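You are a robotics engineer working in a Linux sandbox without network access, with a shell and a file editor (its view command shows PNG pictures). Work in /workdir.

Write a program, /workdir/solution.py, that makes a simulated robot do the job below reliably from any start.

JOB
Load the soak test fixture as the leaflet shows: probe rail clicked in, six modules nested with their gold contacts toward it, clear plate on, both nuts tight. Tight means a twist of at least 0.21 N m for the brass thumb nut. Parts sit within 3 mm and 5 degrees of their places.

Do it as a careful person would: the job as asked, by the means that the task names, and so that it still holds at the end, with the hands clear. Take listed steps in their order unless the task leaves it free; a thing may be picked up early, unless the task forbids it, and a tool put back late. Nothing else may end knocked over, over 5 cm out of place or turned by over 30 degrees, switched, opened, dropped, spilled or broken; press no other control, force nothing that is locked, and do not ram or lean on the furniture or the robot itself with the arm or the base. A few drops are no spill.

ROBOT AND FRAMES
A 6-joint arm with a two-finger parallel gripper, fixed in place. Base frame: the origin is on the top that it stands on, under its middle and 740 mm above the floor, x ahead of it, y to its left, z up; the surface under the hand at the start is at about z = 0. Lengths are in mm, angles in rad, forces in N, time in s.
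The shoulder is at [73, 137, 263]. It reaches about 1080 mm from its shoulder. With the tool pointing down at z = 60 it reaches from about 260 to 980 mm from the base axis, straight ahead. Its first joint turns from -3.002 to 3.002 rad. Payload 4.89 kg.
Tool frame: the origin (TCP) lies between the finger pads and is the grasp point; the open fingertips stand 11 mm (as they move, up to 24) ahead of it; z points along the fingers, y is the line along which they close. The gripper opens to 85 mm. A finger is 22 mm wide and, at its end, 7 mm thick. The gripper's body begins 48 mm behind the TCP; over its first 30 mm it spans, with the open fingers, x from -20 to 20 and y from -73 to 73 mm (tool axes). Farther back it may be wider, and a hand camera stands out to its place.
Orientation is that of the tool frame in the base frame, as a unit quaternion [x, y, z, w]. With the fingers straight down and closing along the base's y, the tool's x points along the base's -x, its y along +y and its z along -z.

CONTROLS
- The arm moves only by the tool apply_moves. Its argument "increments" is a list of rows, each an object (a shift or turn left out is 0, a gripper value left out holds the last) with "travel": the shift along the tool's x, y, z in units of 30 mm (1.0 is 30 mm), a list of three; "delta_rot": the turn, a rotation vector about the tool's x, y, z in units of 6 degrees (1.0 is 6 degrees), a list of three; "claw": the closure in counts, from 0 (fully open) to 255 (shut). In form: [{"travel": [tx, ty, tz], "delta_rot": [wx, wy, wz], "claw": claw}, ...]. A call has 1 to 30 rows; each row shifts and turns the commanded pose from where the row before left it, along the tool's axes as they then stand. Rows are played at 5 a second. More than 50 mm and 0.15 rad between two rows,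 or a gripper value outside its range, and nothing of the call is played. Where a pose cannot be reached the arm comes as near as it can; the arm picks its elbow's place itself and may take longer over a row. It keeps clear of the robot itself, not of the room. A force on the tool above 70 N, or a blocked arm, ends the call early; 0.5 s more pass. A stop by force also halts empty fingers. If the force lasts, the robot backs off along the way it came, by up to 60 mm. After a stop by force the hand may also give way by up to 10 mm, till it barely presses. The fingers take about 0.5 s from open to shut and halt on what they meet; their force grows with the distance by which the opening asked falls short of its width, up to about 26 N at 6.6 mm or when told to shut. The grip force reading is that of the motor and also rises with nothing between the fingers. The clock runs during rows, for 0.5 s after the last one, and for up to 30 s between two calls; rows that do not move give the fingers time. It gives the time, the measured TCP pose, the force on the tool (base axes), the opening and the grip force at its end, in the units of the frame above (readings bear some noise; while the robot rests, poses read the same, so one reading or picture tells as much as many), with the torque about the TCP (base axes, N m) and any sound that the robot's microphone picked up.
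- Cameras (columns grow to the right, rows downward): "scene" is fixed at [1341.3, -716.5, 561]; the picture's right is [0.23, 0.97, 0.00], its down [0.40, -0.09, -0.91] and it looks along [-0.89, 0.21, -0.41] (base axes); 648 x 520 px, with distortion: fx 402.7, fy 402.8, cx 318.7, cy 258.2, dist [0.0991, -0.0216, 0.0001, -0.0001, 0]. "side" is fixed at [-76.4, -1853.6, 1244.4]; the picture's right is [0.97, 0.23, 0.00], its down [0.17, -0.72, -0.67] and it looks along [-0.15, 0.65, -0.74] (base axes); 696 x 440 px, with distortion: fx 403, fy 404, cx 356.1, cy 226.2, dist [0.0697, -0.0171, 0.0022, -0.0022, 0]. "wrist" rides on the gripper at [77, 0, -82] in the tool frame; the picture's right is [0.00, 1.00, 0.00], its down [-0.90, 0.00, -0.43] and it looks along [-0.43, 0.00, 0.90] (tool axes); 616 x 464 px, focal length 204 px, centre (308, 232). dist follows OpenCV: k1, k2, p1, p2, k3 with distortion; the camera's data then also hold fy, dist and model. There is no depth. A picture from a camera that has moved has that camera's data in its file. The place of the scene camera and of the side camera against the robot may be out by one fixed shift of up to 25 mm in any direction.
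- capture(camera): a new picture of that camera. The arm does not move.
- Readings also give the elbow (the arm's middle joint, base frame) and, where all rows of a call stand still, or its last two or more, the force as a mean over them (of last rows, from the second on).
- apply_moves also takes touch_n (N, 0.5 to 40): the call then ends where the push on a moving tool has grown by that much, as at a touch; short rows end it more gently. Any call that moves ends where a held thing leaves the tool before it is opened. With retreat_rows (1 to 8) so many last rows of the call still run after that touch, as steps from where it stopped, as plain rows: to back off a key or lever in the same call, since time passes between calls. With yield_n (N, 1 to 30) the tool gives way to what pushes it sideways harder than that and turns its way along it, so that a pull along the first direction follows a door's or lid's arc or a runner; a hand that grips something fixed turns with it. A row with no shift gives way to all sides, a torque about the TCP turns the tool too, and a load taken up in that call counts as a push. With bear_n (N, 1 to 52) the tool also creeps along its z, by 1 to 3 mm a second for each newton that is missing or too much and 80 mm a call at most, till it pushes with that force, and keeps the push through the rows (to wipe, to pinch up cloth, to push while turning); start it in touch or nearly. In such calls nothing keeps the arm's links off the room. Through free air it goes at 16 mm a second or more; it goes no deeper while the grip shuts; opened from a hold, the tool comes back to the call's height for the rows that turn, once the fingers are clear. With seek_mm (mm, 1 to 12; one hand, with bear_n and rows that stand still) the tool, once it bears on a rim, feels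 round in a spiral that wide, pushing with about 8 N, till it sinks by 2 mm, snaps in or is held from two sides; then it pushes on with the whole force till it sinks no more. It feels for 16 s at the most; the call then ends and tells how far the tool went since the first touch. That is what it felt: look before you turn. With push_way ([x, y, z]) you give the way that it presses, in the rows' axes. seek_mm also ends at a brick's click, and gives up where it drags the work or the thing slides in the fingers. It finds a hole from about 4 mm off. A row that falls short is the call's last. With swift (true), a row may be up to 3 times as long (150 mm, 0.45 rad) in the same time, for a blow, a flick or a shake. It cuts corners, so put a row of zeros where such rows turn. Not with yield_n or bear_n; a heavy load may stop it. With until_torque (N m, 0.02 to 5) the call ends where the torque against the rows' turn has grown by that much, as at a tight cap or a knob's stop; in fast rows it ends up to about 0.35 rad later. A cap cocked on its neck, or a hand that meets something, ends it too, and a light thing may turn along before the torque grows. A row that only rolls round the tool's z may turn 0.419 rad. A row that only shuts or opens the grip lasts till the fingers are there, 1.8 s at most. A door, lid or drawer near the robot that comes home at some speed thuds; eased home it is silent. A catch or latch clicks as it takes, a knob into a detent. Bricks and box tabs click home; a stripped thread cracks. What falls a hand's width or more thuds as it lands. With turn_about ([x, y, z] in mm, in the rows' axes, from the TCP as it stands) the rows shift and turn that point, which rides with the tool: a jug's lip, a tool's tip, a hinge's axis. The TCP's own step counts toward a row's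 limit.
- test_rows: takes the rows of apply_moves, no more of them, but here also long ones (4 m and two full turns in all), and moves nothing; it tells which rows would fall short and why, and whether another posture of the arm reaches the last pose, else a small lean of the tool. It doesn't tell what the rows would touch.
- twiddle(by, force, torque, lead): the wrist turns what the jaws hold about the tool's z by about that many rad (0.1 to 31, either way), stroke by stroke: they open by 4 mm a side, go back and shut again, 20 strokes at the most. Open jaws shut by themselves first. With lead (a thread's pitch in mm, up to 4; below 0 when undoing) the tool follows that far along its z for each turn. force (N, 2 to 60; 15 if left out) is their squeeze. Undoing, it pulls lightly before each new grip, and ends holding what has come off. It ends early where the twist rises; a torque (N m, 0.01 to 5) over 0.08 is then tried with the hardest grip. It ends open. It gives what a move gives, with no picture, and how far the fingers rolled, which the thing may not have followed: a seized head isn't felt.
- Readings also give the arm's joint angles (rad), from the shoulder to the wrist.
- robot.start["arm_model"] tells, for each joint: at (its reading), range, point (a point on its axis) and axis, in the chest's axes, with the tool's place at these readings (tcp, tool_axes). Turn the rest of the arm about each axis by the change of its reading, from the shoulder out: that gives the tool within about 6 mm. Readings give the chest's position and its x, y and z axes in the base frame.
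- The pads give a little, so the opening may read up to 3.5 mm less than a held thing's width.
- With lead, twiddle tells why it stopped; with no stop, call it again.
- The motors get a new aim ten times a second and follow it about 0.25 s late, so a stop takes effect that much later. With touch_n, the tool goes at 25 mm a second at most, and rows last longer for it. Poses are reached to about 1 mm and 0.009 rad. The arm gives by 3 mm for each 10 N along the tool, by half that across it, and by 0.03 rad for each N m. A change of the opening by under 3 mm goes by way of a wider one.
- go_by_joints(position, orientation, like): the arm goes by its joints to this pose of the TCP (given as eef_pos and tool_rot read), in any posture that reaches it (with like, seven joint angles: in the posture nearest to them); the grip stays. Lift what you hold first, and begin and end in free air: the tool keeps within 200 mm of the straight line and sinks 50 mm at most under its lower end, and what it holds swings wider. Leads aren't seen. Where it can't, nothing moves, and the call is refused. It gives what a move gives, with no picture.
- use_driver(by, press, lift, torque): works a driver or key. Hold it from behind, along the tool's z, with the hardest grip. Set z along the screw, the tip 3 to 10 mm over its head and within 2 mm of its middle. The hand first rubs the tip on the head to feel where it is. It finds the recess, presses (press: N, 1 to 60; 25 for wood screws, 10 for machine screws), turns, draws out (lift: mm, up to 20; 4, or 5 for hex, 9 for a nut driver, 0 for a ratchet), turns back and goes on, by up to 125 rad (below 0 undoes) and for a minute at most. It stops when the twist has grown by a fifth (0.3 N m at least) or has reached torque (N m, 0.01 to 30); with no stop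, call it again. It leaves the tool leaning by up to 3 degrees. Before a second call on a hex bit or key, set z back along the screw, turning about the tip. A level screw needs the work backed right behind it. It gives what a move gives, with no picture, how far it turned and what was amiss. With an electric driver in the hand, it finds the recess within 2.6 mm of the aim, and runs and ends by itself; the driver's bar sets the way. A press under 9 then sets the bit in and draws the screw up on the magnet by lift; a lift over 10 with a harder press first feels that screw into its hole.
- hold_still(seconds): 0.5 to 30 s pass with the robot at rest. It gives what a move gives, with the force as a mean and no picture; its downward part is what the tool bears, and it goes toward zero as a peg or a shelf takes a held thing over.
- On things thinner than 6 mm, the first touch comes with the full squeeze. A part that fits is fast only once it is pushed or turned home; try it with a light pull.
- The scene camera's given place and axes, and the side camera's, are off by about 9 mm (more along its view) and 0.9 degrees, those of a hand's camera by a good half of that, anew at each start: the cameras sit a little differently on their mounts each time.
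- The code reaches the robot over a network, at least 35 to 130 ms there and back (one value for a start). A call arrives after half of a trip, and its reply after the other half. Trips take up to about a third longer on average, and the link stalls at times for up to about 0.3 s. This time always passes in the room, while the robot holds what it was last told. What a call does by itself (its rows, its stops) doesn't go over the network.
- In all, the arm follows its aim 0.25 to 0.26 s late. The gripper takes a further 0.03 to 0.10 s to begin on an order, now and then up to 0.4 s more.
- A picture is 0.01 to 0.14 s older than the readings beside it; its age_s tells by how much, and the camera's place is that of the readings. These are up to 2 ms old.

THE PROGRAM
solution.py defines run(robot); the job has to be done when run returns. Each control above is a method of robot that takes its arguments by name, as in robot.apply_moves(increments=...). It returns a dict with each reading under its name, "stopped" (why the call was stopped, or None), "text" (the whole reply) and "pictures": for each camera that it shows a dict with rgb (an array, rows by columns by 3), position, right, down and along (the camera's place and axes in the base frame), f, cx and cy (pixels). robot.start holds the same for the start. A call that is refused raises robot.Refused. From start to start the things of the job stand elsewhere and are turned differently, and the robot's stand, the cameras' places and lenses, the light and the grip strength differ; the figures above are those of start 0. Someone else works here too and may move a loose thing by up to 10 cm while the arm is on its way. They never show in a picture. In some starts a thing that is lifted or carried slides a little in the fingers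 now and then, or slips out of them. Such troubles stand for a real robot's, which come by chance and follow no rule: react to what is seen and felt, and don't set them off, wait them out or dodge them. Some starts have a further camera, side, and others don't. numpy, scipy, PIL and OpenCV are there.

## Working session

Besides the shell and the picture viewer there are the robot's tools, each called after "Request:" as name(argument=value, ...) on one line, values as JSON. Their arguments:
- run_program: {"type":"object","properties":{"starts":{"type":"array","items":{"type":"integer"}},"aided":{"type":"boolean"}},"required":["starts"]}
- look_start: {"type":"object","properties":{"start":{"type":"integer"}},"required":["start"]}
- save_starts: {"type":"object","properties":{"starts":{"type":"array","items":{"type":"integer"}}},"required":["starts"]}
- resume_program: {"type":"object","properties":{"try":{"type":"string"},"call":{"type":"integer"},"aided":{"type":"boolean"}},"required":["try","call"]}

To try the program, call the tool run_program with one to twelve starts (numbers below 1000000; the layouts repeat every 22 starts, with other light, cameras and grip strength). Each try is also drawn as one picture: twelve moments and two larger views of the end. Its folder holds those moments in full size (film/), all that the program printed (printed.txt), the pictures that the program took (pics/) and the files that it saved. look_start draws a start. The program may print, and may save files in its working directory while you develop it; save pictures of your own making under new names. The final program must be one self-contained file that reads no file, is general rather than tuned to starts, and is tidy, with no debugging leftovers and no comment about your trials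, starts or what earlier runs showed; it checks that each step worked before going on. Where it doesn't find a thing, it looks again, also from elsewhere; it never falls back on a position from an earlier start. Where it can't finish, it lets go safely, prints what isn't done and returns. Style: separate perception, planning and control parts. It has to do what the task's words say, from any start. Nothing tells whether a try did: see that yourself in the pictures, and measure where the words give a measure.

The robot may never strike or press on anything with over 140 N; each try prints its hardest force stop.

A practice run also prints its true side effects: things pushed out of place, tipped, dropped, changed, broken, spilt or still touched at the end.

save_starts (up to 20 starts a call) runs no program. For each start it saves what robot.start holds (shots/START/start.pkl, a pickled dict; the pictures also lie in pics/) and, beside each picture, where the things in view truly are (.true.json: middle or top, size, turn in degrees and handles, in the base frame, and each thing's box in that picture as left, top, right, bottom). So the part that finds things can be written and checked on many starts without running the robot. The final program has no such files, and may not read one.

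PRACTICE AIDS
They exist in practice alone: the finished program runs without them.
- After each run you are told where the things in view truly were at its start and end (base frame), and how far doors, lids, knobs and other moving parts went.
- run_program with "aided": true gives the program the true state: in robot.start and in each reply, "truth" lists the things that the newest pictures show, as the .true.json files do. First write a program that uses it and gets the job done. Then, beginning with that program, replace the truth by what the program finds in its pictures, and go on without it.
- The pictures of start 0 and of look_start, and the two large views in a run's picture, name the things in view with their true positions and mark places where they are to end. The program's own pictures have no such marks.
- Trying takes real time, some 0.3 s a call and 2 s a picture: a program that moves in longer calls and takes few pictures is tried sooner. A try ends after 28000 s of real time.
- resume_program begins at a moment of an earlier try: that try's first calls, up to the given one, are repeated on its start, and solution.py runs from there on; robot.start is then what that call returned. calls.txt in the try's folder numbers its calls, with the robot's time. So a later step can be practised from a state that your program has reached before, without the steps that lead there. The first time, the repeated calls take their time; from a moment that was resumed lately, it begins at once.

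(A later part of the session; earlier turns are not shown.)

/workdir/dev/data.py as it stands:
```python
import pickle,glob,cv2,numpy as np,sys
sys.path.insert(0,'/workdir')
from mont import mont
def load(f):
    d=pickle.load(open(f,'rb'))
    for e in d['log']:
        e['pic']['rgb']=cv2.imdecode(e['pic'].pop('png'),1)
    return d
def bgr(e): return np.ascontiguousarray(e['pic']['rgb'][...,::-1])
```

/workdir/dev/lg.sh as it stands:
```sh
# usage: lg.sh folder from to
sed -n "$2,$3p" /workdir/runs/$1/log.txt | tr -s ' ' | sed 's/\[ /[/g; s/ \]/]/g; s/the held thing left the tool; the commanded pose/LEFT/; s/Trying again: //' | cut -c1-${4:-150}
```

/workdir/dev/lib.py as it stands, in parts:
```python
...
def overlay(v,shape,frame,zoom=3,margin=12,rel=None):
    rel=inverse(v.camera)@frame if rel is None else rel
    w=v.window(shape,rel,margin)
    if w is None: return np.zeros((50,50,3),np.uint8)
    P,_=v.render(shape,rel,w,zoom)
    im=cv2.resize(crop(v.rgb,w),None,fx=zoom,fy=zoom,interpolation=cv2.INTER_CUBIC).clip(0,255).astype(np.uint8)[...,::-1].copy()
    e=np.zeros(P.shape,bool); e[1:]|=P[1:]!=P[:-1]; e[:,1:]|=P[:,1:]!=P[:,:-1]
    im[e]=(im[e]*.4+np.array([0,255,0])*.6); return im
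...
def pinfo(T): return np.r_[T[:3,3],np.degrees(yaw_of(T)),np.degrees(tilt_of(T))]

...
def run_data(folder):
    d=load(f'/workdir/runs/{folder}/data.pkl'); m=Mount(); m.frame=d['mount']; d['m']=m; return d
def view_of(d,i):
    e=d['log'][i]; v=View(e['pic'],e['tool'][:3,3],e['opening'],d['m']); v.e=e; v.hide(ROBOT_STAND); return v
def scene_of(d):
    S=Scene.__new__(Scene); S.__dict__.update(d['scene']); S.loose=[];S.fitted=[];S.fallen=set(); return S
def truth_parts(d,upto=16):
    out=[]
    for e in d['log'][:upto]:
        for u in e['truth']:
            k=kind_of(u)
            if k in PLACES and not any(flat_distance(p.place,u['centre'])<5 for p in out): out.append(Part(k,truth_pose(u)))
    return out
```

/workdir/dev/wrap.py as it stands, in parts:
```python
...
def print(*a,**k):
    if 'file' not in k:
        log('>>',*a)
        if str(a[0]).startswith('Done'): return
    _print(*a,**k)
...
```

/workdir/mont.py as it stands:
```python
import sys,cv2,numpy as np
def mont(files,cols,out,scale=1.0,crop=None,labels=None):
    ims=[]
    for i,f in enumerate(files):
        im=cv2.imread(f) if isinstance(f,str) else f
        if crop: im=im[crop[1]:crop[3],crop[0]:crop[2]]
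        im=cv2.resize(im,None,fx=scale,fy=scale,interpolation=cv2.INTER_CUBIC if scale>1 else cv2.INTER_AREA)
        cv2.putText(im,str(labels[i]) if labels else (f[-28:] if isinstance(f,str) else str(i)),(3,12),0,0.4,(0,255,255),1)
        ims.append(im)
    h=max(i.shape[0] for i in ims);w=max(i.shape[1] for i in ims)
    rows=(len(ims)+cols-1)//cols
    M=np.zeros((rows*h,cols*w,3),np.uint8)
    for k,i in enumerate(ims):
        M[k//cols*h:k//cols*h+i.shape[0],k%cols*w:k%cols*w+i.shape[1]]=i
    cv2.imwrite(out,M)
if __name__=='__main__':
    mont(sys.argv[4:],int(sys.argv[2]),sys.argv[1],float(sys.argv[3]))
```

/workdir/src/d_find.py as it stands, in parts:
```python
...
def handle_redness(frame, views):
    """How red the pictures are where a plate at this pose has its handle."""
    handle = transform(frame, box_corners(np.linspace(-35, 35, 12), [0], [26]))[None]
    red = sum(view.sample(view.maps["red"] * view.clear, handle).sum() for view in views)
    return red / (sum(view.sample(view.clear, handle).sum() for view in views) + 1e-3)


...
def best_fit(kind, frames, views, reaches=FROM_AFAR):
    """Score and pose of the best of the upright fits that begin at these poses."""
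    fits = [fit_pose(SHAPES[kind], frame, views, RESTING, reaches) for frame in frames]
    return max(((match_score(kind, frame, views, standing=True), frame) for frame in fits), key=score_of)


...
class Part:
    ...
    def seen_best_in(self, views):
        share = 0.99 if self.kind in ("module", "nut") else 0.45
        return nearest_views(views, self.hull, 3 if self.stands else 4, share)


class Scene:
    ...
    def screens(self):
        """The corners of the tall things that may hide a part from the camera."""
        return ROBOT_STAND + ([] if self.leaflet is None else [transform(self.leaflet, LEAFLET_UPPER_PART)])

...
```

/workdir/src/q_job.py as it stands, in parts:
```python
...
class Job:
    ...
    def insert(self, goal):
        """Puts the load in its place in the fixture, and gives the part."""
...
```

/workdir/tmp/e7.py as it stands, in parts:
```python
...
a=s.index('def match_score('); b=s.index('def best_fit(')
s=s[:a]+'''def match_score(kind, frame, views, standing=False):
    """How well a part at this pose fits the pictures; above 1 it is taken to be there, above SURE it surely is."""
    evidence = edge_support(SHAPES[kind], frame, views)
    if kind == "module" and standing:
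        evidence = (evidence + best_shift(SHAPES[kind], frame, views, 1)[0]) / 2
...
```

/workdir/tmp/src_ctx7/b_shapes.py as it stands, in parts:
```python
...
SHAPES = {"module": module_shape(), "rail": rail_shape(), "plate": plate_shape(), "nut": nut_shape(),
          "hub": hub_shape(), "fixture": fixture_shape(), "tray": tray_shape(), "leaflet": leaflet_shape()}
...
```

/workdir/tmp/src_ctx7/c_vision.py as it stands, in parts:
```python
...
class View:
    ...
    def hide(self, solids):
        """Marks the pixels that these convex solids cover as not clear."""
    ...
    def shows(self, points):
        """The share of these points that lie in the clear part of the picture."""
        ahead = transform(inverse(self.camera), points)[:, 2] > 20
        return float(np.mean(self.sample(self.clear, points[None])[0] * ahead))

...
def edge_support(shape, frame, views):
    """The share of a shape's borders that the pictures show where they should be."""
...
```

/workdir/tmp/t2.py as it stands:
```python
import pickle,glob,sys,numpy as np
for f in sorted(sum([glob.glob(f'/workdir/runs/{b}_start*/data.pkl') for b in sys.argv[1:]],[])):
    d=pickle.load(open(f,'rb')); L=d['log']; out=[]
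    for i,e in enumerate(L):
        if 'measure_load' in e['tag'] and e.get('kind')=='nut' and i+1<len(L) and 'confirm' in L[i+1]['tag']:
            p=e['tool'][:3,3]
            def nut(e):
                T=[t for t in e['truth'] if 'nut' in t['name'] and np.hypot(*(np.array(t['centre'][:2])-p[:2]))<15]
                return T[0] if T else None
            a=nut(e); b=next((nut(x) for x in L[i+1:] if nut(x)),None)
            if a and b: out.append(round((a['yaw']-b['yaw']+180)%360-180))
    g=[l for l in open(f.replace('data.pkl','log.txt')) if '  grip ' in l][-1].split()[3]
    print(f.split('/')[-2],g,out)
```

Request:
run_program(starts=[152,153,154,155,156,157,158,159,160,161,162,163], aided=true)

```text
start 152: the program ran to its end; ended at 1598 s after 795 calls; force stops 0; side effects: none; picture: runs/044_start152/film.png
truly, at the start (base frame, mm): silver sensor module middle [891.0, 174.0, 14.0], turned -7.0 degrees; silver sensor module middle [812.0, 305.0, 18.0], turned 110.0 degrees; silver sensor module middle [798.0, 169.0, 14.0], turned -14.0 degrees; silver sensor module middle [674.0, 107.0, 14.0], turned 63.0 degrees; silver sensor module middle [604.0, 449.0, 14.0], turned -24.0 degrees; silver sensor module middle [526.0, 376.0, 14.0], turned 70.0 degrees; clear hold-down plate middle [309.0, -188.0, 19.0], turned -142.0 degrees; white probe rail middle [576.0, -1.0, 13.0], turned -122.0 degrees; brass thumb nut middle [315.0, 174.0, 7.0], turned -166.0 degrees; brass thumb nut middle [536.0, 277.0, 7.0], turned 44.0 degrees; pink antistatic tray middle [739.0, 272.0, 5.0], turned -135.0 degrees
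truly, at the end (base frame, mm): silver sensor module middle [511.0, 182.0, 30.0], turned 45.0 degrees; silver sensor module middle [469.0, 139.0, 30.0], turned 45.0 degrees; silver sensor module middle [571.0, 121.0, 30.0], turned -135.0 degrees; silver sensor module middle [486.0, 36.0, 30.0], turned -135.0 degrees; silver sensor module middle [426.0, 97.0, 30.0], turned 45.0 degrees; silver sensor module middle [529.0, 79.0, 30.0], turned -135.0 degrees; clear hold-down plate middle [499.0, 110.0, 63.0], turned -135.0 degrees; white probe rail middle [499.0, 110.0, 27.0], turned -135.0 degrees; brass thumb nut middle [416.0, 28.0, 65.0], turned 157.0 degrees; brass thumb nut middle [581.0, 192.0, 65.0], turned 154.0 degrees; leaflet middle [728.0, -99.0, 133.0], turned -136.0 degrees; pink antistatic tray middle [739.0, 272.0, 5.0], turned -135.0 degrees
Trying again: the part slipped out of the fingers.
Trying again: the part slipped out of the fingers.
Trying again: the part slipped out of the fingers.
Trying again: the part slipped out of the fingers.

start 153: the program ran to its end; ended at 868 s after 519 calls; force stops 0; side effects: none; picture: runs/044_start153/film.png
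truly, at the start (base frame, mm): silver sensor module middle [559.0, -343.0, 14.0], turned -169.0 degrees; silver sensor module middle [832.0, -201.0, 14.0], turned -3.0 degrees; silver sensor module middle [657.0, -442.0, 14.0], turned 2.0 degrees; silver sensor module middle [469.0, -407.0, 14.0], turned -123.0 degrees; silver sensor module middle [649.0, -116.0, 14.0], turned -57.0 degrees; silver sensor module middle [341.0, -433.0, 14.0], turned -18.0 degrees; clear hold-down plate middle [81.0, -287.0, 19.0], turned 178.0 degrees; white probe rail middle [110.0, -392.0, 13.0], turned -178.0 degrees; brass thumb nut middle [443.0, -143.0, 7.0], turned 79.0 degrees; brass thumb nut middle [499.0, -118.0, 7.0], turned 16.0 degrees; pink antistatic tray middle [717.0, -301.0, 5.0], turned 180.0 degrees
truly, at the end (base frame, mm): silver sensor module middle [440.0, -318.0, 30.0], turned -180.0 degrees; silver sensor module middle [440.0, -232.0, 30.0], turned 0.0 degrees; silver sensor module middle [380.0, -233.0, 30.0], turned 0.0 degrees; silver sensor module middle [320.0, -317.0, 30.0], turned -180.0 degrees; silver sensor module middle [320.0, -233.0, 30.0], turned 0.0 degrees; silver sensor module middle [380.0, -318.0, 30.0], turned -180.0 degrees; clear hold-down plate middle [81.0, -287.0, 19.0], turned 178.0 degrees; white probe rail middle [380.0, -275.0, 27.0], turned -180.0 degrees; brass thumb nut middle [443.0, -143.0, 7.0], turned 79.0 degrees; brass thumb nut middle [499.0, -118.0, 7.0], turned 16.0 degrees; leaflet middle [380.0, -579.0, 133.0], turned -180.0 degrees; pink antistatic tray middle [717.0, -301.0, 5.0], turned 180.0 degrees
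Trying again: the module has been moved.
Stopped: no plate was found. Not done: clear plate, thumb nut 1, thumb nut 2.

start 154: the program ran to its end; ended at 1267 s after 603 calls; force stops 0; side effects: none; picture: runs/044_start154/film.png
truly, at the start (base frame, mm): silver sensor module middle [373.0, 105.0, 18.0], turned 35.0 degrees; silver sensor module middle [247.0, -170.0, 14.0], turned -39.0 degrees; silver sensor module middle [659.0, -144.0, 14.0], turned 148.0 degrees; silver sensor module middle [212.0, -62.0, 14.0], turned -136.0 degrees; silver sensor module middle [325.0, -192.0, 14.0], turned 152.0 degrees; silver sensor module middle [370.0, -232.0, 14.0], turned -59.0 degrees; clear hold-down plate middle [540.0, -413.0, 19.0], turned -133.0 degrees; white probe rail middle [729.0, -303.0, 13.0], turned -18.0 degrees; brass thumb nut middle [381.0, -299.0, 7.0], turned -25.0 degrees; brass thumb nut middle [578.0, -29.0, 7.0], turned 157.0 degrees
truly, at the end (base frame, mm): silver sensor module middle [418.0, -161.0, 30.0], turned 135.0 degrees; silver sensor module middle [504.0, -245.0, 30.0], turned 135.0 degrees; silver sensor module middle [479.0, -100.0, 30.0], turned -45.0 degrees; silver sensor module middle [461.0, -203.0, 30.0], turned 135.0 degrees; silver sensor module middle [522.0, -144.0, 30.0], turned -45.0 degrees; silver sensor module middle [564.0, -186.0, 30.0], turned -45.0 degrees; clear hold-down plate middle [491.0, -173.0, 63.0], turned -45.0 degrees; white probe rail middle [491.0, -173.0, 27.0], turned -45.0 degrees; brass thumb nut middle [574.0, -255.0, 65.0], turned -54.0 degrees; brass thumb nut middle [409.0, -91.0, 65.0], turned 123.0 degrees; leaflet middle [715.0, 43.0, 133.0],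 turned -44.0 degrees; pink antistatic tray middle [356.0, 94.0, 5.0], turned -36.0 degrees

start 155: the program ran to its end; ended at 1156 s after 562 calls; force stops 0; side effects: none; picture: runs/044_start155/film.png
truly, at the start (base frame, mm): silver sensor module middle [844.0, -385.0, 18.0], turned -128.0 degrees; silver sensor module middle [660.0, -118.0, 14.0], turned 54.0 degrees; silver sensor module middle [791.0, -116.0, 14.0], turned -135.0 degrees; silver sensor module middle [580.0, -107.0, 14.0], turned -128.0 degrees; silver sensor module middle [941.0, -386.0, 14.0], turned -140.0 degrees; silver sensor module middle [537.0, -444.0, 14.0], turned 33.0 degrees; clear hold-down plate middle [135.0, -271.0, 19.0], turned 179.0 degrees; white probe rail middle [307.0, -394.0, 13.0], turned -14.0 degrees; brass thumb nut middle [456.0, -170.0, 7.0], turned 27.0 degrees; brass thumb nut middle [520.0, -377.0, 7.0], turned 117.0 degrees
truly, at the end (base frame, mm): silver sensor module middle [480.0, -233.0, 30.0], turned 0.0 degrees; silver sensor module middle [540.0, -318.0, 30.0], turned 180.0 degrees; silver sensor module middle [420.0, -233.0, 30.0], turned 0.0 degrees; silver sensor module middle [480.0, -318.0, 30.0], turned 180.0 degrees; silver sensor module middle [540.0, -233.0, 30.0], turned 0.0 degrees; silver sensor module middle [420.0, -317.0, 30.0], turned -179.0 degrees; clear hold-down plate middle [479.0, -275.0, 63.0], turned 180.0 degrees; white probe rail middle [480.0, -275.0, 27.0], turned 0.0 degrees; brass thumb nut middle [364.0, -275.0, 65.0], turned -11.0 degrees; brass thumb nut middle [596.0, -275.0, 65.0], turned 92.0 degrees; leaflet middle [505.0, -583.0, 133.0], turned 180.0 degrees; pink antistatic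 tray middle [803.0, -339.0, 5.0], turned -175.0 degrees
Trying again: the part slipped out of the fingers.

start 156: the program ran to its end; ended at 1122 s after 514 calls; force stops 0; side effects: none; picture: runs/044_start156/film.png
truly, at the start (base frame, mm): silver sensor module middle [686.0, -440.0, 14.0], turned -23.0 degrees; silver sensor module middle [602.0, -94.0, 14.0], turned -66.0 degrees; silver sensor module middle [964.0, -290.0, 14.0], turned 40.0 degrees; silver sensor module middle [726.0, -120.0, 14.0], turned -3.0 degrees; silver sensor module middle [801.0, -372.0, 18.0], turned 144.0 degrees; silver sensor module middle [673.0, -331.0, 18.0], turned -179.0 degrees; clear hold-down plate middle [130.0, -267.0, 19.0], turned 175.0 degrees; white probe rail middle [169.0, -387.0, 13.0], turned -177.0 degrees; brass thumb nut middle [541.0, -110.0, 7.0], turned 2.0 degrees; brass thumb nut middle [755.0, -470.0, 7.0], turned 53.0 degrees; leaflet middle [480.0, -579.0, 133.0], turned 180.0 degrees; pink antistatic tray middle [765.0, -330.0, 5.0], turned 180.0 degrees
truly, at the end (base frame, mm): silver sensor module middle [540.0, -318.0, 30.0], turned -180.0 degrees; silver sensor module middle [480.0, -318.0, 30.0], turned 180.0 degrees; silver sensor module middle [540.0, -232.0, 30.0], turned 0.0 degrees; silver sensor module middle [420.0, -232.0, 30.0], turned 0.0 degrees; silver sensor module middle [480.0, -232.0, 30.0], turned 0.0 degrees; silver sensor module middle [420.0, -317.0, 30.0], turned 180.0 degrees; clear hold-down plate middle [479.0, -276.0, 63.0], turned 180.0 degrees; white probe rail middle [480.0, -275.0, 27.0], turned 180.0 degrees; brass thumb nut middle [364.0, -275.0, 65.0], turned -27.0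 degrees; brass thumb nut middle [596.0, -275.0, 65.0], turned 28.0 degrees; leaflet middle [480.0, -579.0, 133.0], turned 180.0 degrees; pink antistatic tray middle [765.0, -330.0, 5.0], turned 180.0 degrees

start 157: the program ran to its end; ended at 1144 s after 541 calls; force stops 0; side effects: none; picture: runs/044_start157/film.png
truly, at the start (base frame, mm): silver sensor module middle [841.0, -303.0, 18.0], turned -137.0 degrees; silver sensor module middle [936.0, -202.0, 14.0], turned 115.0 degrees; silver sensor module middle [792.0, -115.0, 14.0], turned -143.0 degrees; silver sensor module middle [598.0, -63.0, 14.0], turned 175.0 degrees; silver sensor module middle [670.0, -126.0, 14.0], turned 145.0 degrees; silver sensor module middle [740.0, -348.0, 18.0], turned -114.0 degrees; clear hold-down plate middle [128.0, -295.0, 19.0], turned -39.0 degrees; white probe rail middle [528.0, -414.0, 13.0], turned 19.0 degrees; brass thumb nut middle [774.0, -474.0, 7.0], turned -145.0 degrees; brass thumb nut middle [549.0, -147.0, 7.0], turned -113.0 degrees
truly, at the end (base frame, mm): silver sensor module middle [481.0, -232.0, 30.0], turned 0.0 degrees; silver sensor module middle [540.0, -233.0, 30.0], turned 0.0 degrees; silver sensor module middle [421.0, -232.0, 30.0], turned 0.0 degrees; silver sensor module middle [480.0, -317.0, 30.0], turned -180.0 degrees; silver sensor module middle [420.0, -318.0, 30.0], turned -180.0 degrees; silver sensor module middle [540.0, -317.0, 30.0], turned 180.0 degrees; clear hold-down plate middle [481.0, -274.0, 63.0], turned 0.0 degrees; white probe rail middle [480.0, -275.0, 27.0], turned 0.0 degrees; brass thumb nut middle [596.0, -275.0, 65.0], turned -154.0 degrees; brass thumb nut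 middle [364.0, -275.0, 65.0], turned -139.0 degrees; leaflet middle [480.0, -579.0, 133.0], turned -180.0 degrees; pink antistatic tray middle [763.0, -333.0, 5.0], turned 177.0 degrees
Trying again: the rail has been moved.

start 158: the program ran to its end; ended at 1316 s after 631 calls; force stops 0; side effects: none; picture: runs/044_start158/film.png
truly, at the start (base frame, mm): silver sensor module middle [778.0, -217.0, 14.0], turned 38.0 degrees; silver sensor module middle [676.0, -394.0, 18.0], turned 111.0 degrees; silver sensor module middle [543.0, -123.0, 14.0], turned 137.0 degrees; silver sensor module middle [847.0, -190.0, 14.0], turned -109.0 degrees; silver sensor module middle [823.0, -394.0, 18.0], turned 50.0 degrees; silver sensor module middle [619.0, -159.0, 14.0], turned 179.0 degrees; clear hold-down plate middle [154.0, -495.0, 19.0], turned -79.0 degrees; white probe rail middle [455.0, -408.0, 13.0], turned -20.0 degrees; brass thumb nut middle [432.0, -163.0, 7.0], turned -27.0 degrees; brass thumb nut middle [778.0, -123.0, 7.0], turned -71.0 degrees; leaflet middle [480.0, -579.0, 133.0], turned 180.0 degrees; pink antistatic tray middle [751.0, -357.0, 5.0], turned 172.0 degrees
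truly, at the end (base frame, mm): silver sensor module middle [420.0, -233.0, 30.0], turned 0.0 degrees; silver sensor module middle [540.0, -317.0, 30.0], turned -180.0 degrees; silver sensor module middle [420.0, -317.0, 30.0], turned -180.0 degrees; silver sensor module middle [540.0, -233.0, 30.0], turned 0.0 degrees; silver sensor module middle [480.0, -232.0, 30.0], turned -1.0 degrees; silver sensor module middle [480.0, -318.0, 30.0], turned -180.0 degrees; clear hold-down plate middle [480.0, -276.0, 63.0], turned 0.0 degrees; white probe rail middle [480.0, -275.0, 27.0], turned 0.0 degrees; brass thumb nut middle [364.0, -275.0, 65.0], turned -64.0 degrees; brass thumb nut middle [596.0, -275.0, 65.0], turned -99.0 degrees; leaflet middle [480.0, -579.0, 133.0], turned 180.0 degrees; pink antistatic tray middle [751.0, -357.0, 5.0], turned 172.0 degrees
Trying again: the part slipped out of the fingers.

start 159: the program ran to its end; ended at 1147 s after 555 calls; force stops 1, the hardest at 70 N; side effects: none; picture: runs/044_start159/film.png
truly, at the start (base frame, mm): silver sensor module middle [825.0, -455.0, 14.0], turned 57.0 degrees; silver sensor module middle [547.0, -99.0, 14.0], turned -124.0 degrees; silver sensor module middle [742.0, -470.0, 14.0], turned 93.0 degrees; silver sensor module middle [758.0, -165.0, 14.0], turned -119.0 degrees; silver sensor module middle [936.0, -222.0, 14.0], turned 115.0 degrees; silver sensor module middle [561.0, -421.0, 14.0], turned -170.0 degrees; clear hold-down plate middle [182.0, -291.0, 19.0], turned -178.0 degrees; white probe rail middle [133.0, -486.0, 13.0], turned 57.0 degrees; brass thumb nut middle [412.0, -110.0, 7.0], turned -121.0 degrees; brass thumb nut middle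 [712.0, -102.0, 7.0], turned -141.0 degrees; leaflet middle [480.0, -579.0, 133.0], turned -180.0 degrees
truly, at the end (base frame, mm): silver sensor module middle [480.0, -232.0, 30.0], turned 0.0 degrees; silver sensor module middle [481.0, -318.0, 30.0], turned 180.0 degrees; silver sensor module middle [420.0, -232.0, 30.0], turned 0.0 degrees; silver sensor module middle [540.0, -317.0, 30.0], turned -180.0 degrees; silver sensor module middle [540.0, -232.0, 30.0], turned 0.0 degrees; silver sensor module middle [421.0, -318.0, 30.0], turned -180.0 degrees; clear hold-down plate middle [480.0, -275.0, 63.0], turned -180.0 degrees; white probe rail middle [480.0, -275.0, 27.0], turned 0.0 degrees; brass thumb nut middle [364.0, -275.0, 65.0], turned 58.0 degrees; brass thumb nut middle [596.0, -275.0, 65.0], turned 40.0 degrees; leaflet middle [480.0, -579.0, 133.0], turned -180.0 degrees; pink antistatic tray middle [765.0, -330.0, 5.0], turned -180.0 degrees

start 160: the program ran to its end; ended at 1384 s after 661 calls; force stops 0; side effects: none; picture: runs/044_start160/film.png
truly, at the start (base frame, mm): silver sensor module middle [785.0, -274.0, 18.0], turned 4.0 degrees; silver sensor module middle [841.0, -374.0, 18.0], turned 110.0 degrees; silver sensor module middle [706.0, -285.0, 18.0], turned 140.0 degrees; silver sensor module middle [822.0, -127.0, 14.0], turned -55.0 degrees; silver sensor module middle [589.0, -405.0, 14.0], turned -33.0 degrees; silver sensor module middle [586.0, -112.0, 14.0], turned -83.0 degrees; clear hold-down plate middle [171.0, -265.0, 19.0], turned 179.0 degrees; white probe rail middle [270.0, -404.0, 13.0], turned 7.0 degrees; brass thumb nut middle [674.0, -196.0, 7.0], turned 13.0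 degrees; brass thumb nut middle [505.0, -129.0, 7.0], turned -40.0 degrees
truly, at the end (base frame, mm): silver sensor module middle [420.0, -233.0, 30.0], turned 0.0 degrees; silver sensor module middle [540.0, -233.0, 30.0], turned 0.0 degrees; silver sensor module middle [540.0, -317.0, 30.0], turned 180.0 degrees; silver sensor module middle [480.0, -233.0, 30.0], turned 0.0 degrees; silver sensor module middle [481.0, -317.0, 30.0], turned 180.0 degrees; silver sensor module middle [420.0, -318.0, 30.0], turned -180.0 degrees; clear hold-down plate middle [480.0, -275.0, 63.0], turned 180.0 degrees; white probe rail middle [480.0, -275.0, 27.0], turned 0.0 degrees; brass thumb nut middle [596.0, -275.0, 65.0], turned -12.0 degrees; brass thumb nut middle [364.0, -275.0, 65.0], turned -56.0 degrees; leaflet middle [483.0, -568.0, 133.0], turned -177.0 degrees; pink antistatic tray middle [765.0, -330.0, 5.0], turned -180.0 degrees
Trying again: the part slipped out of the fingers.
Trying again: the fingers missed the module.

start 161: the program ran to its end; ended at 588 s after 274 calls; force stops 0; side effects: none; picture: runs/044_start161/film.png
truly, at the start (base frame, mm): silver sensor module middle [781.0, 12.0, 18.0], turned 126.0 degrees; silver sensor module middle [922.0, -38.0, 14.0], turned 68.0 degrees; silver sensor module middle [673.0, 188.0, 14.0], turned -69.0 degrees; silver sensor module middle [757.0, -114.0, 14.0], turned 119.0 degrees; silver sensor module middle [563.0, 347.0, 14.0], turned 83.0 degrees; silver sensor module middle [758.0, 185.0, 14.0], turned 114.0 degrees; clear hold-down plate middle [227.0, 240.0, 19.0], turned -164.0 degrees; white probe rail middle [186.0, -99.0, 13.0], turned -97.0 degrees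; brass thumb nut middle [588.0, -25.0, 7.0], turned 65.0 degrees; brass thumb nut middle [776.0, 257.0, 7.0], turned 80.0 degrees
truly, at the end (base frame, mm): silver sensor module middle [781.0, 12.0, 18.0], turned 126.0 degrees; silver sensor module middle [922.0, -38.0, 14.0], turned 68.0 degrees; silver sensor module middle [673.0, 188.0, 14.0], turned -69.0 degrees; silver sensor module middle [757.0, -114.0, 14.0], turned 119.0 degrees; silver sensor module middle [563.0, 347.0, 14.0], turned 83.0 degrees; silver sensor module middle [758.0, 185.0, 14.0], turned 114.0 degrees; clear hold-down plate middle [227.0, 240.0, 19.0], turned -164.0 degrees; white probe rail middle [294.0, 331.0, 25.0], turned -40.0 degrees; brass thumb nut middle [588.0, -25.0, 7.0], turned 65.0 degrees; brass thumb nut middle [776.0, 257.0, 7.0], turned 80.0 degrees; leaflet middle [489.0, -167.0, 133.0], turned 177.0 degrees; pink antistatic tray middle [767.0, 62.0, 5.0], turned -178.0 degrees
Trying again: the rail is not where it was.
Stopped: no rail was found. Not done: probe rail, module 1, module 2, module 3, module 4, module 5, module 6, clear plate, thumb nut 1, thumb nut 2.

start 162: the program ran to its end; ended at 1383 s after 623 calls; force stops 0; side effects: none; picture: runs/044_start162/film.png
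truly, at the start (base frame, mm): silver sensor module middle [493.0, -422.0, 14.0], turned 161.0 degrees; silver sensor module middle [861.0, -495.0, 14.0], turned -66.0 degrees; silver sensor module middle [424.0, -135.0, 14.0], turned -18.0 degrees; silver sensor module middle [922.0, -357.0, 14.0], turned -44.0 degrees; silver sensor module middle [954.0, -163.0, 14.0], turned 167.0 degrees; silver sensor module middle [388.0, -403.0, 14.0], turned 137.0 degrees; clear hold-down plate middle [144.0, -291.0, 19.0], turned 180.0 degrees; white probe rail middle [118.0, -437.0, 13.0], turned 11.0 degrees; brass thumb nut middle [574.0, -416.0, 7.0], turned 136.0 degrees; brass thumb nut middle [607.0, -115.0, 7.0], turned -60.0 degrees; leaflet middle [462.0, -578.0, 133.0], turned -177.0 degrees
truly, at the end (base frame, mm): silver sensor module middle [420.0, -317.0, 30.0], turned 180.0 degrees; silver sensor module middle [540.0, -232.0, 30.0], turned 0.0 degrees; silver sensor module middle [480.0, -318.0, 30.0], turned 180.0 degrees; silver sensor module middle [421.0, -232.0, 30.0], turned 0.0 degrees; silver sensor module middle [480.0, -233.0, 30.0], turned 0.0 degrees; silver sensor module middle [540.0, -318.0, 30.0], turned 180.0 degrees; clear hold-down plate middle [480.0, -275.0, 63.0], turned -180.0 degrees; white probe rail middle [480.0, -275.0, 27.0], turned 0.0 degrees; brass thumb nut middle [364.0, -275.0, 65.0], turned 104.0 degrees; brass thumb nut middle [596.0, -275.0, 65.0], turned -100.0 degrees; leaflet middle [462.0, -578.0, 133.0], turned -177.0 degrees; pink antistatic tray middle [765.0, -330.0, 5.0], turned -180.0 degrees

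start 163: the program ran to its end; ended at 2081 s after 961 calls; force stops 0; side effects: none; picture: runs/044_start163/film.png
truly, at the start (base frame, mm): silver sensor module middle [810.0, -178.0, 14.0], turned 173.0 degrees; silver sensor module middle [817.0, -344.0, 18.0], turned -120.0 degrees; silver sensor module middle [808.0, -266.0, 18.0], turned 177.0 degrees; silver sensor module middle [684.0, -12.0, 14.0], turned -28.0 degrees; silver sensor module middle [726.0, -270.0, 18.0], turned 89.0 degrees; silver sensor module middle [776.0, -497.0, 14.0], turned 11.0 degrees; clear hold-down plate middle [246.0, -239.0, 19.0], turned 100.0 degrees; white probe rail middle [287.0, -434.0, 13.0], turned 178.0 degrees; brass thumb nut middle [558.0, -84.0, 7.0], turned 4.0 degrees; brass thumb nut middle [576.0, -420.0, 7.0], turned 63.0 degrees; leaflet middle [480.0, -579.0, 133.0], turned -180.0 degrees
truly, at the end (base frame, mm): silver sensor module middle [480.0, -232.0, 30.0], turned 0.0 degrees; silver sensor module middle [420.0, -232.0, 30.0], turned 0.0 degrees; silver sensor module middle [480.0, -318.0, 30.0], turned 180.0 degrees; silver sensor module middle [540.0, -317.0, 30.0], turned 180.0 degrees; silver sensor module middle [420.0, -318.0, 30.0], turned -180.0 degrees; silver sensor module middle [540.0, -232.0, 30.0], turned 0.0 degrees; clear hold-down plate middle [481.0, -274.0, 63.0], turned 180.0 degrees; white probe rail middle [480.0, -275.0, 27.0], turned -180.0 degrees; brass thumb nut middle [596.0, -275.0, 65.0], turned -10.0 degrees; brass thumb nut middle [364.0, -275.0, 65.0], turned 49.0 degrees; leaflet middle [480.0, -579.0, 133.0], turned -180.0 degrees; pink antistatic tray middle [782.0, -321.0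, 5.0], turned 177.0 degrees
Trying again: the part slipped out of the fingers.
Trying again: the part slipped out of the fingers.
Trying again: the part slipped out of the fingers.
Trying again: the part slipped out of the fingers.
Trying again: the part slipped out of the fingers.
Trying again: the part slipped out of the fingers.
Trying again: the part slipped out of the fingers.
```

```bash
cd /workdir; export OMP_NUM_THREADS=1 OPENBLAS_NUM_THREADS=1; python tmp/t2.py 044; bash dev/lg.sh 044_start153 1 4 400; tail -5 runs/044_start153/log.txt | cut -c1-200; echo; bash dev/lg.sh 044_start161 1 20 400; cat tmp/v4.py; grep -B3 -A3 LIMIT runs/044_start159/log.txt | cut -c1-200
```

```text
044_start152 20.8 [24, 24]
044_start153 38.6 []
044_start154 21.3 [24, 23]
044_start155 34.2 [23, 24]
044_start156 25.8 [27, 22]
044_start157 41.3 [20, 22]
044_start158 26.9 [26, 29]
044_start159 39.5 [173, -179]
044_start160 42.4 [23, 25]
044_start161 22.8 []
044_start162 21.7 [24, 28]
044_start163 20.3 [24, 20]
[94|16] fixture [379.9 -274.8 0. 0. 0.] mount [3.6 0. 12.5 -0.1 0.2 -0.1] bench [-600. -406. 600. 394.] leaflet [382.3 -485.6 0. 0.1 0.] tray [717.1 -301.5 0. -0.3 0.]
[94|16] found p[80. -287.] r[109. -392.] n[499. -117.] n[444. -142.] m[657. -442.] m[341. -434.] m[559. -343.] m[832. -201.] m[470. -407.] m[650. -115.]
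[113|18] CHOOSE rail [109.3 -392.1 0. 1.9 0.] final lean [0. 0.] open 44.0 TRUTH d[-0.7 -0.1 0.] dyaw -0.1 tilt 0
[121|19] hover shows 1.00 sup 0.92 [0.1 0.4 -0.] 
[590|81]    cannot follow to [  81.3 -167.8  233.3]
[590|81]    cannot follow to [  81.3 -167.8  233.3]
[590|81]    cannot follow to [  81.3 -167.8  233.3]
[856|121] >> Stopped: no plate was found. Not done: clear plate, thumb nut 1, thumb nut 2.
[868|122] cpu 401.503236317

[54|12] cannot follow to [166.4 142. 244.8]
[54|12] cannot follow to [166.4 142. 244.8]
[54|12] cannot follow to [166.4 142. 244.8]
[54|12] cannot follow to [175.1 141.6 244.8]
[54|12] cannot follow to [175.1 141.6 244.8]
[54|12] cannot follow to [175.1 141.6 244.8]
[54|12] cannot follow to [182.5 136.9 244.8]
[54|12] cannot follow to [182.5 136.9 244.8]
[54|12] cannot follow to [182.5 136.9 244.8]
[63|13] cannot follow to [166.4 142. 244.8]
[63|13] cannot follow to [166.4 142. 244.8]
[63|13] cannot follow to [166.4 142. 244.8]
[77|16] fixture [480. 125.2 0. -0. 0.] mount [-1.6 -1.6 -4.6 0.6 -0.2 -0.3] bench [-600. -406. 600. 394.] leaflet [492. -73.7 0. -3.1 0.] tray [766.9 61.2 0. 1.5 0.]
[77|16] found r[186. -100.] n[777. 257.] n[589. -26.] m[674. 188.] m[563. 347.] m[758. 185.] m[782. 12.] m[922. -38.] m[757. -115.]
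[102|18] cannot follow to [204. 2. 34.]
[102|18] cannot follow to [204. 2. 34.]
[102|18] cannot follow to [204. 2. 34.]
[102|18] cannot follow to [204.8 7.9 34.]
[102|18] cannot follow to [204.8 7.9 34.]
[102|18] cannot follow to [204.8 7.9 34.]
import sys; sys.path.insert(0,'/workdir/dev')
from lib import *
ims=[]
for a in sys.argv[1:]:
    f,ids=a.split(':'); d=run_data(f)
    for i in ids.split(','):
        v=view_of(d,int(i)); ims.append(v.rgb[40:380,100:520,::-1].astype(np.uint8).copy())
mont(ims,3,'tmp/a.png')
[650|84]   seat True [-0.3 -1.3  2.5  0.2 -0.1  0.1]
[700|84]    tw 15 14.992 z 92.5 [ 0.1 -0.  -0.4] 
[760|84]    tw 15 14.992 z 86.5 [ 0.  -0.2  0.2] 
[763|84]    LIMIT t: 763.1 | eef_pos: [364.1, -275.1, 86.1] | tool_rot: [0.845, 0.534, -0.003, 0.002] | ft_force: [0.5, -0.3, -1.0] | ft_torque: [0.03, 0.06, -0.02] | opening: 35.6 | grip_force: 0.1 |
[763|84]    ! the force on the tool passed its limit at 70 N (   [364.1, -275.1, 86.1] 35.6  0.0
[763|84]    tw 5.2 0.0 z 86.1 [ 0.5 -0.3 -1. ] the force on the tool passed its limit at 70 N (the readings are from after the 
[790|84]    tw 5.2 5.201 z 84.9 [-0.   0.1 -0.1] 
```

View /workdir/runs/044_start161/film.png

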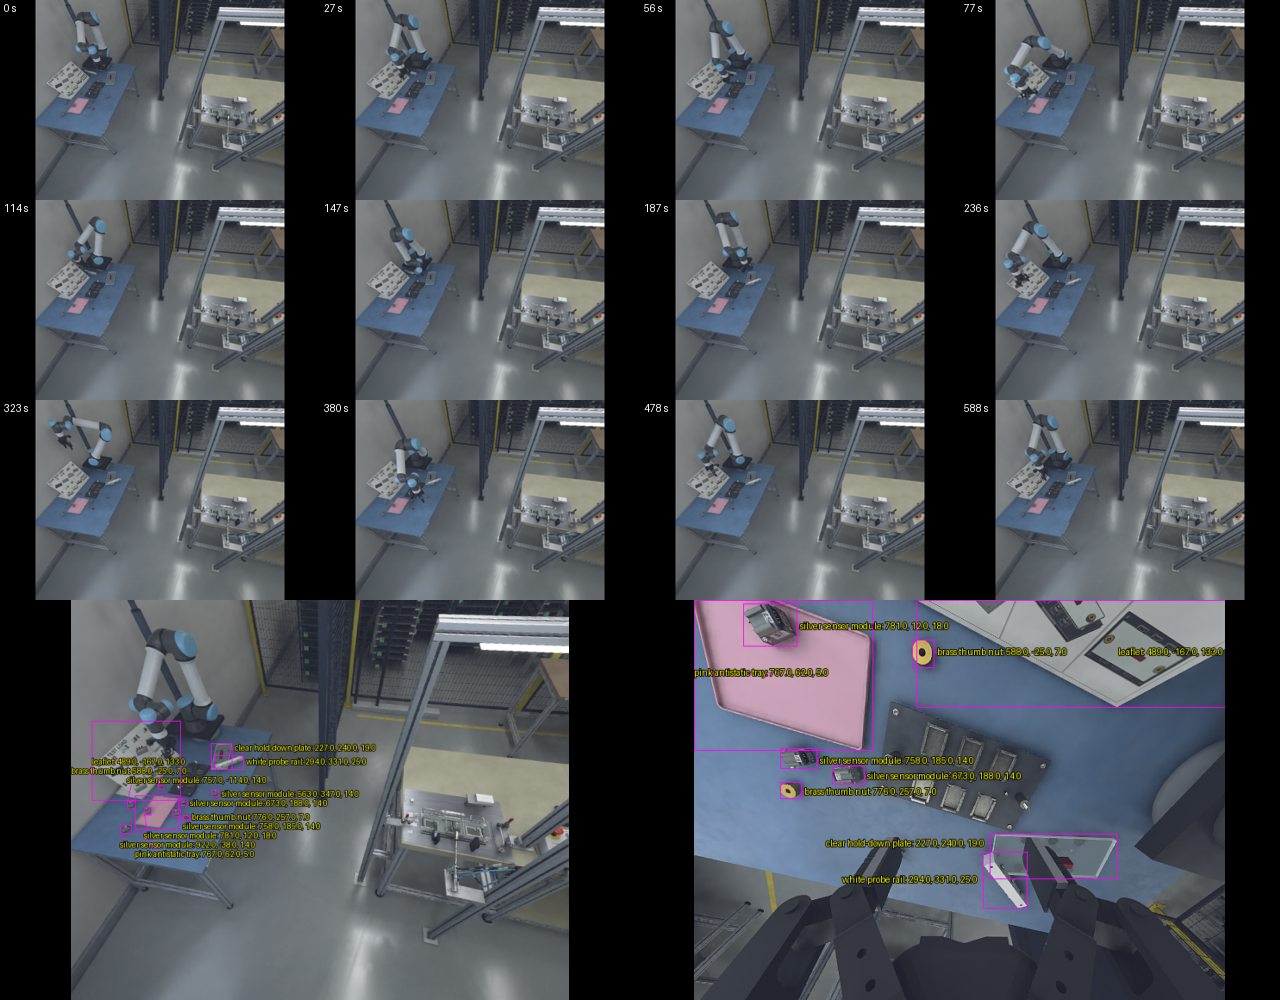

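```bash
cd /workdir; export OMP_NUM_THREADS=1 OPENBLAS_NUM_THREADS=1; grep -v "cannot follow" runs/044_start161/log.txt | tr -s ' ' | cut -c1-200 | tail -14; grep -v "cannot follow" runs/044_start153/log.txt | tr -s ' ' | cut -c1-200 | tail -5; cat > tmp/t5.py <<'EOF'
import sys; sys.path.insert(0,'/workdir/dev')
from lib import *
ims=[]
for f,idsets in (('044_start161',[range(16)]),('044_start153',[range(16),range(76,84)])):
  d=run_data(f); S=scene_of(d); tp=[p for p in truth_parts(d) if p.kind=='plate'][0]
  print([ (i,e['tag'][-1]) for i,e in enumerate(d['log'])][70:90])
  for ids in idsets:
    V=[view_of(d,i) for i in ids]
    for v in V: v.hide(S.screens())
    near=tp.seen_best_in(V); print(f,[ids[V.index(v)] for v in near],[round(v.shows(tp.hull),2) for v in V])
    if not near: continue
    sc,fr=best_fit('plate',[tp.frame],near); print(sc,pinfo(fr),pinfo(tp.frame),'sup',edge_support(SHAPES['plate'],fr,near),'red',handle_redness(fr,near),[round(edge_support(SHAPES['plate'],fr,[v]),2) for v in near])
    ims+=[overlay(v,SHAPES['plate'],fr,2,20) for v in near]
mont(ims,3,'tmp/a.png')
EOF
python tmp/t5.py
```

```text
[77|16] fixture [480. 125.2 0. -0. 0. ] mount [-1.6 -1.6 -4.6 0.6 -0.2 -0.3] bench [-600. -406. 600. 394.] leaflet [492. -73.7 0. -3.1 0. ] tray [766.9 61.2 0. 1.5 0. ]
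[77|16] found r[ 186. -100.] n[777. 257.] n[589. -26.] m[674. 188.] m[563. 347.] m[758. 185.] m[782. 12.] m[922. -38.] m[ 757. -115.]
[102|18] CHOOSE rail [185.7 -99.2 0. 82.7 0. ] RELOCATE [290.1 329.4 0.1 138.5 0. ] lean [-28.5 -41.7] open 50.6 TRUTH d[-0.3 -0.2 0. ] dyaw -0.3 tilt 0
[141|19] hover shows 1.00 sup 0.92 [-0.7 -0.5 0.1] 
[148|19] grip 27.7 22.8 F [-0.5 0.1 3.4] 
[162|20] held change [2.3 0. 2.9] [-0. 1.5 0. ] o 23.8 TRUTH d[-2.1 0.3 1.8] dyaw -0.4 tilt 2
[169|20] push 3 went -6.0 True F [-1.3 1.3 0.4]
[181|22] >> Trying again: the rail is not where it was.
[573|68] >> Stopped: no rail was found. Not done: probe rail, module 1, module 2, module 3, module 4, module 5, module 6, clear plate, thumb nut 1, thumb nut 2.
[588|69] cpu 256.365539941
[542|73] seat True [-0.3 0.2 0.7 0.5 0.1 0.3]
[565|77] confirm True sup 0.53 [-0.4 0.7 0.5 0.4 0.8 -0.1] goal TRUTH d[-0.1 -0.4 0. ] dyaw 0.0 tilt 0
[565|77] >> Done: module 6.
[856|121] >> Stopped: no plate was found. Not done: clear plate, thumb nut 1, thumb nut 2.
[868|122] cpu 401.503236317
[]
044_start161 [12, 13, 7] [1.0, 1.0, 1.0, 1.0, 0.83, 0.83, 0.33, 1.0, 0.42, 0.17, 0.33, 0.17, 1.0, 0.83, 0.0, 0.17]
0.7758523 [ 227.24  239.99    0.   -164.09    0.  ] [ 227.  240.    0. -164.    0.] sup 0.57400846 red 0.35480526 [np.float32(0.74), np.float32(0.2), np.float32(0.74)]
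[(70, 'inspect'), (71, 'pick'), (72, 'measure_load'), (73, 'confirm'), (74, 'confirm'), (75, 'confirm'), (76, 'confirm'), (77, 'sweep'), (78, 'sweep'), (79, 'sweep'), (80, 'sweep'), (81, 'sweep'), (82, 'sweep'), (83, 'sweep'), (84, 'sweep'), (85, 'sweep'), (86, 'sweep'), (87, 'sweep'), (88, 'sweep'), (89, 'sweep')]
044_start153 [12, 13, 9] [0.83, 0.83, 0.0, 1.0, 1.0, 0.33, 0.75, 1.0, 0.92, 0.5, 0.0, 0.33, 0.83, 0.83, 0.0, 0.0]
1.1311883 [  80.27 -286.61    0.    178.15    0.  ] [  81. -287.    0.  178.    0.] sup 0.6317591 red 0.47001603 [np.float32(0.63), np.float32(0.73), np.float32(0.45)]
044_start153 [83, 80, 79] [0.0, 0.0, 0.58, 0.83, 0.83, 0.08, 1.0, 1.0]
0.018253226 [  80.44 -286.87    0.    178.15    0.  ] [  81. -287.    0.  178.    0.] sup 0.64276785 red 0.007454436 [np.float32(0.57), np.float32(0.8), np.float32(0.58)]
```

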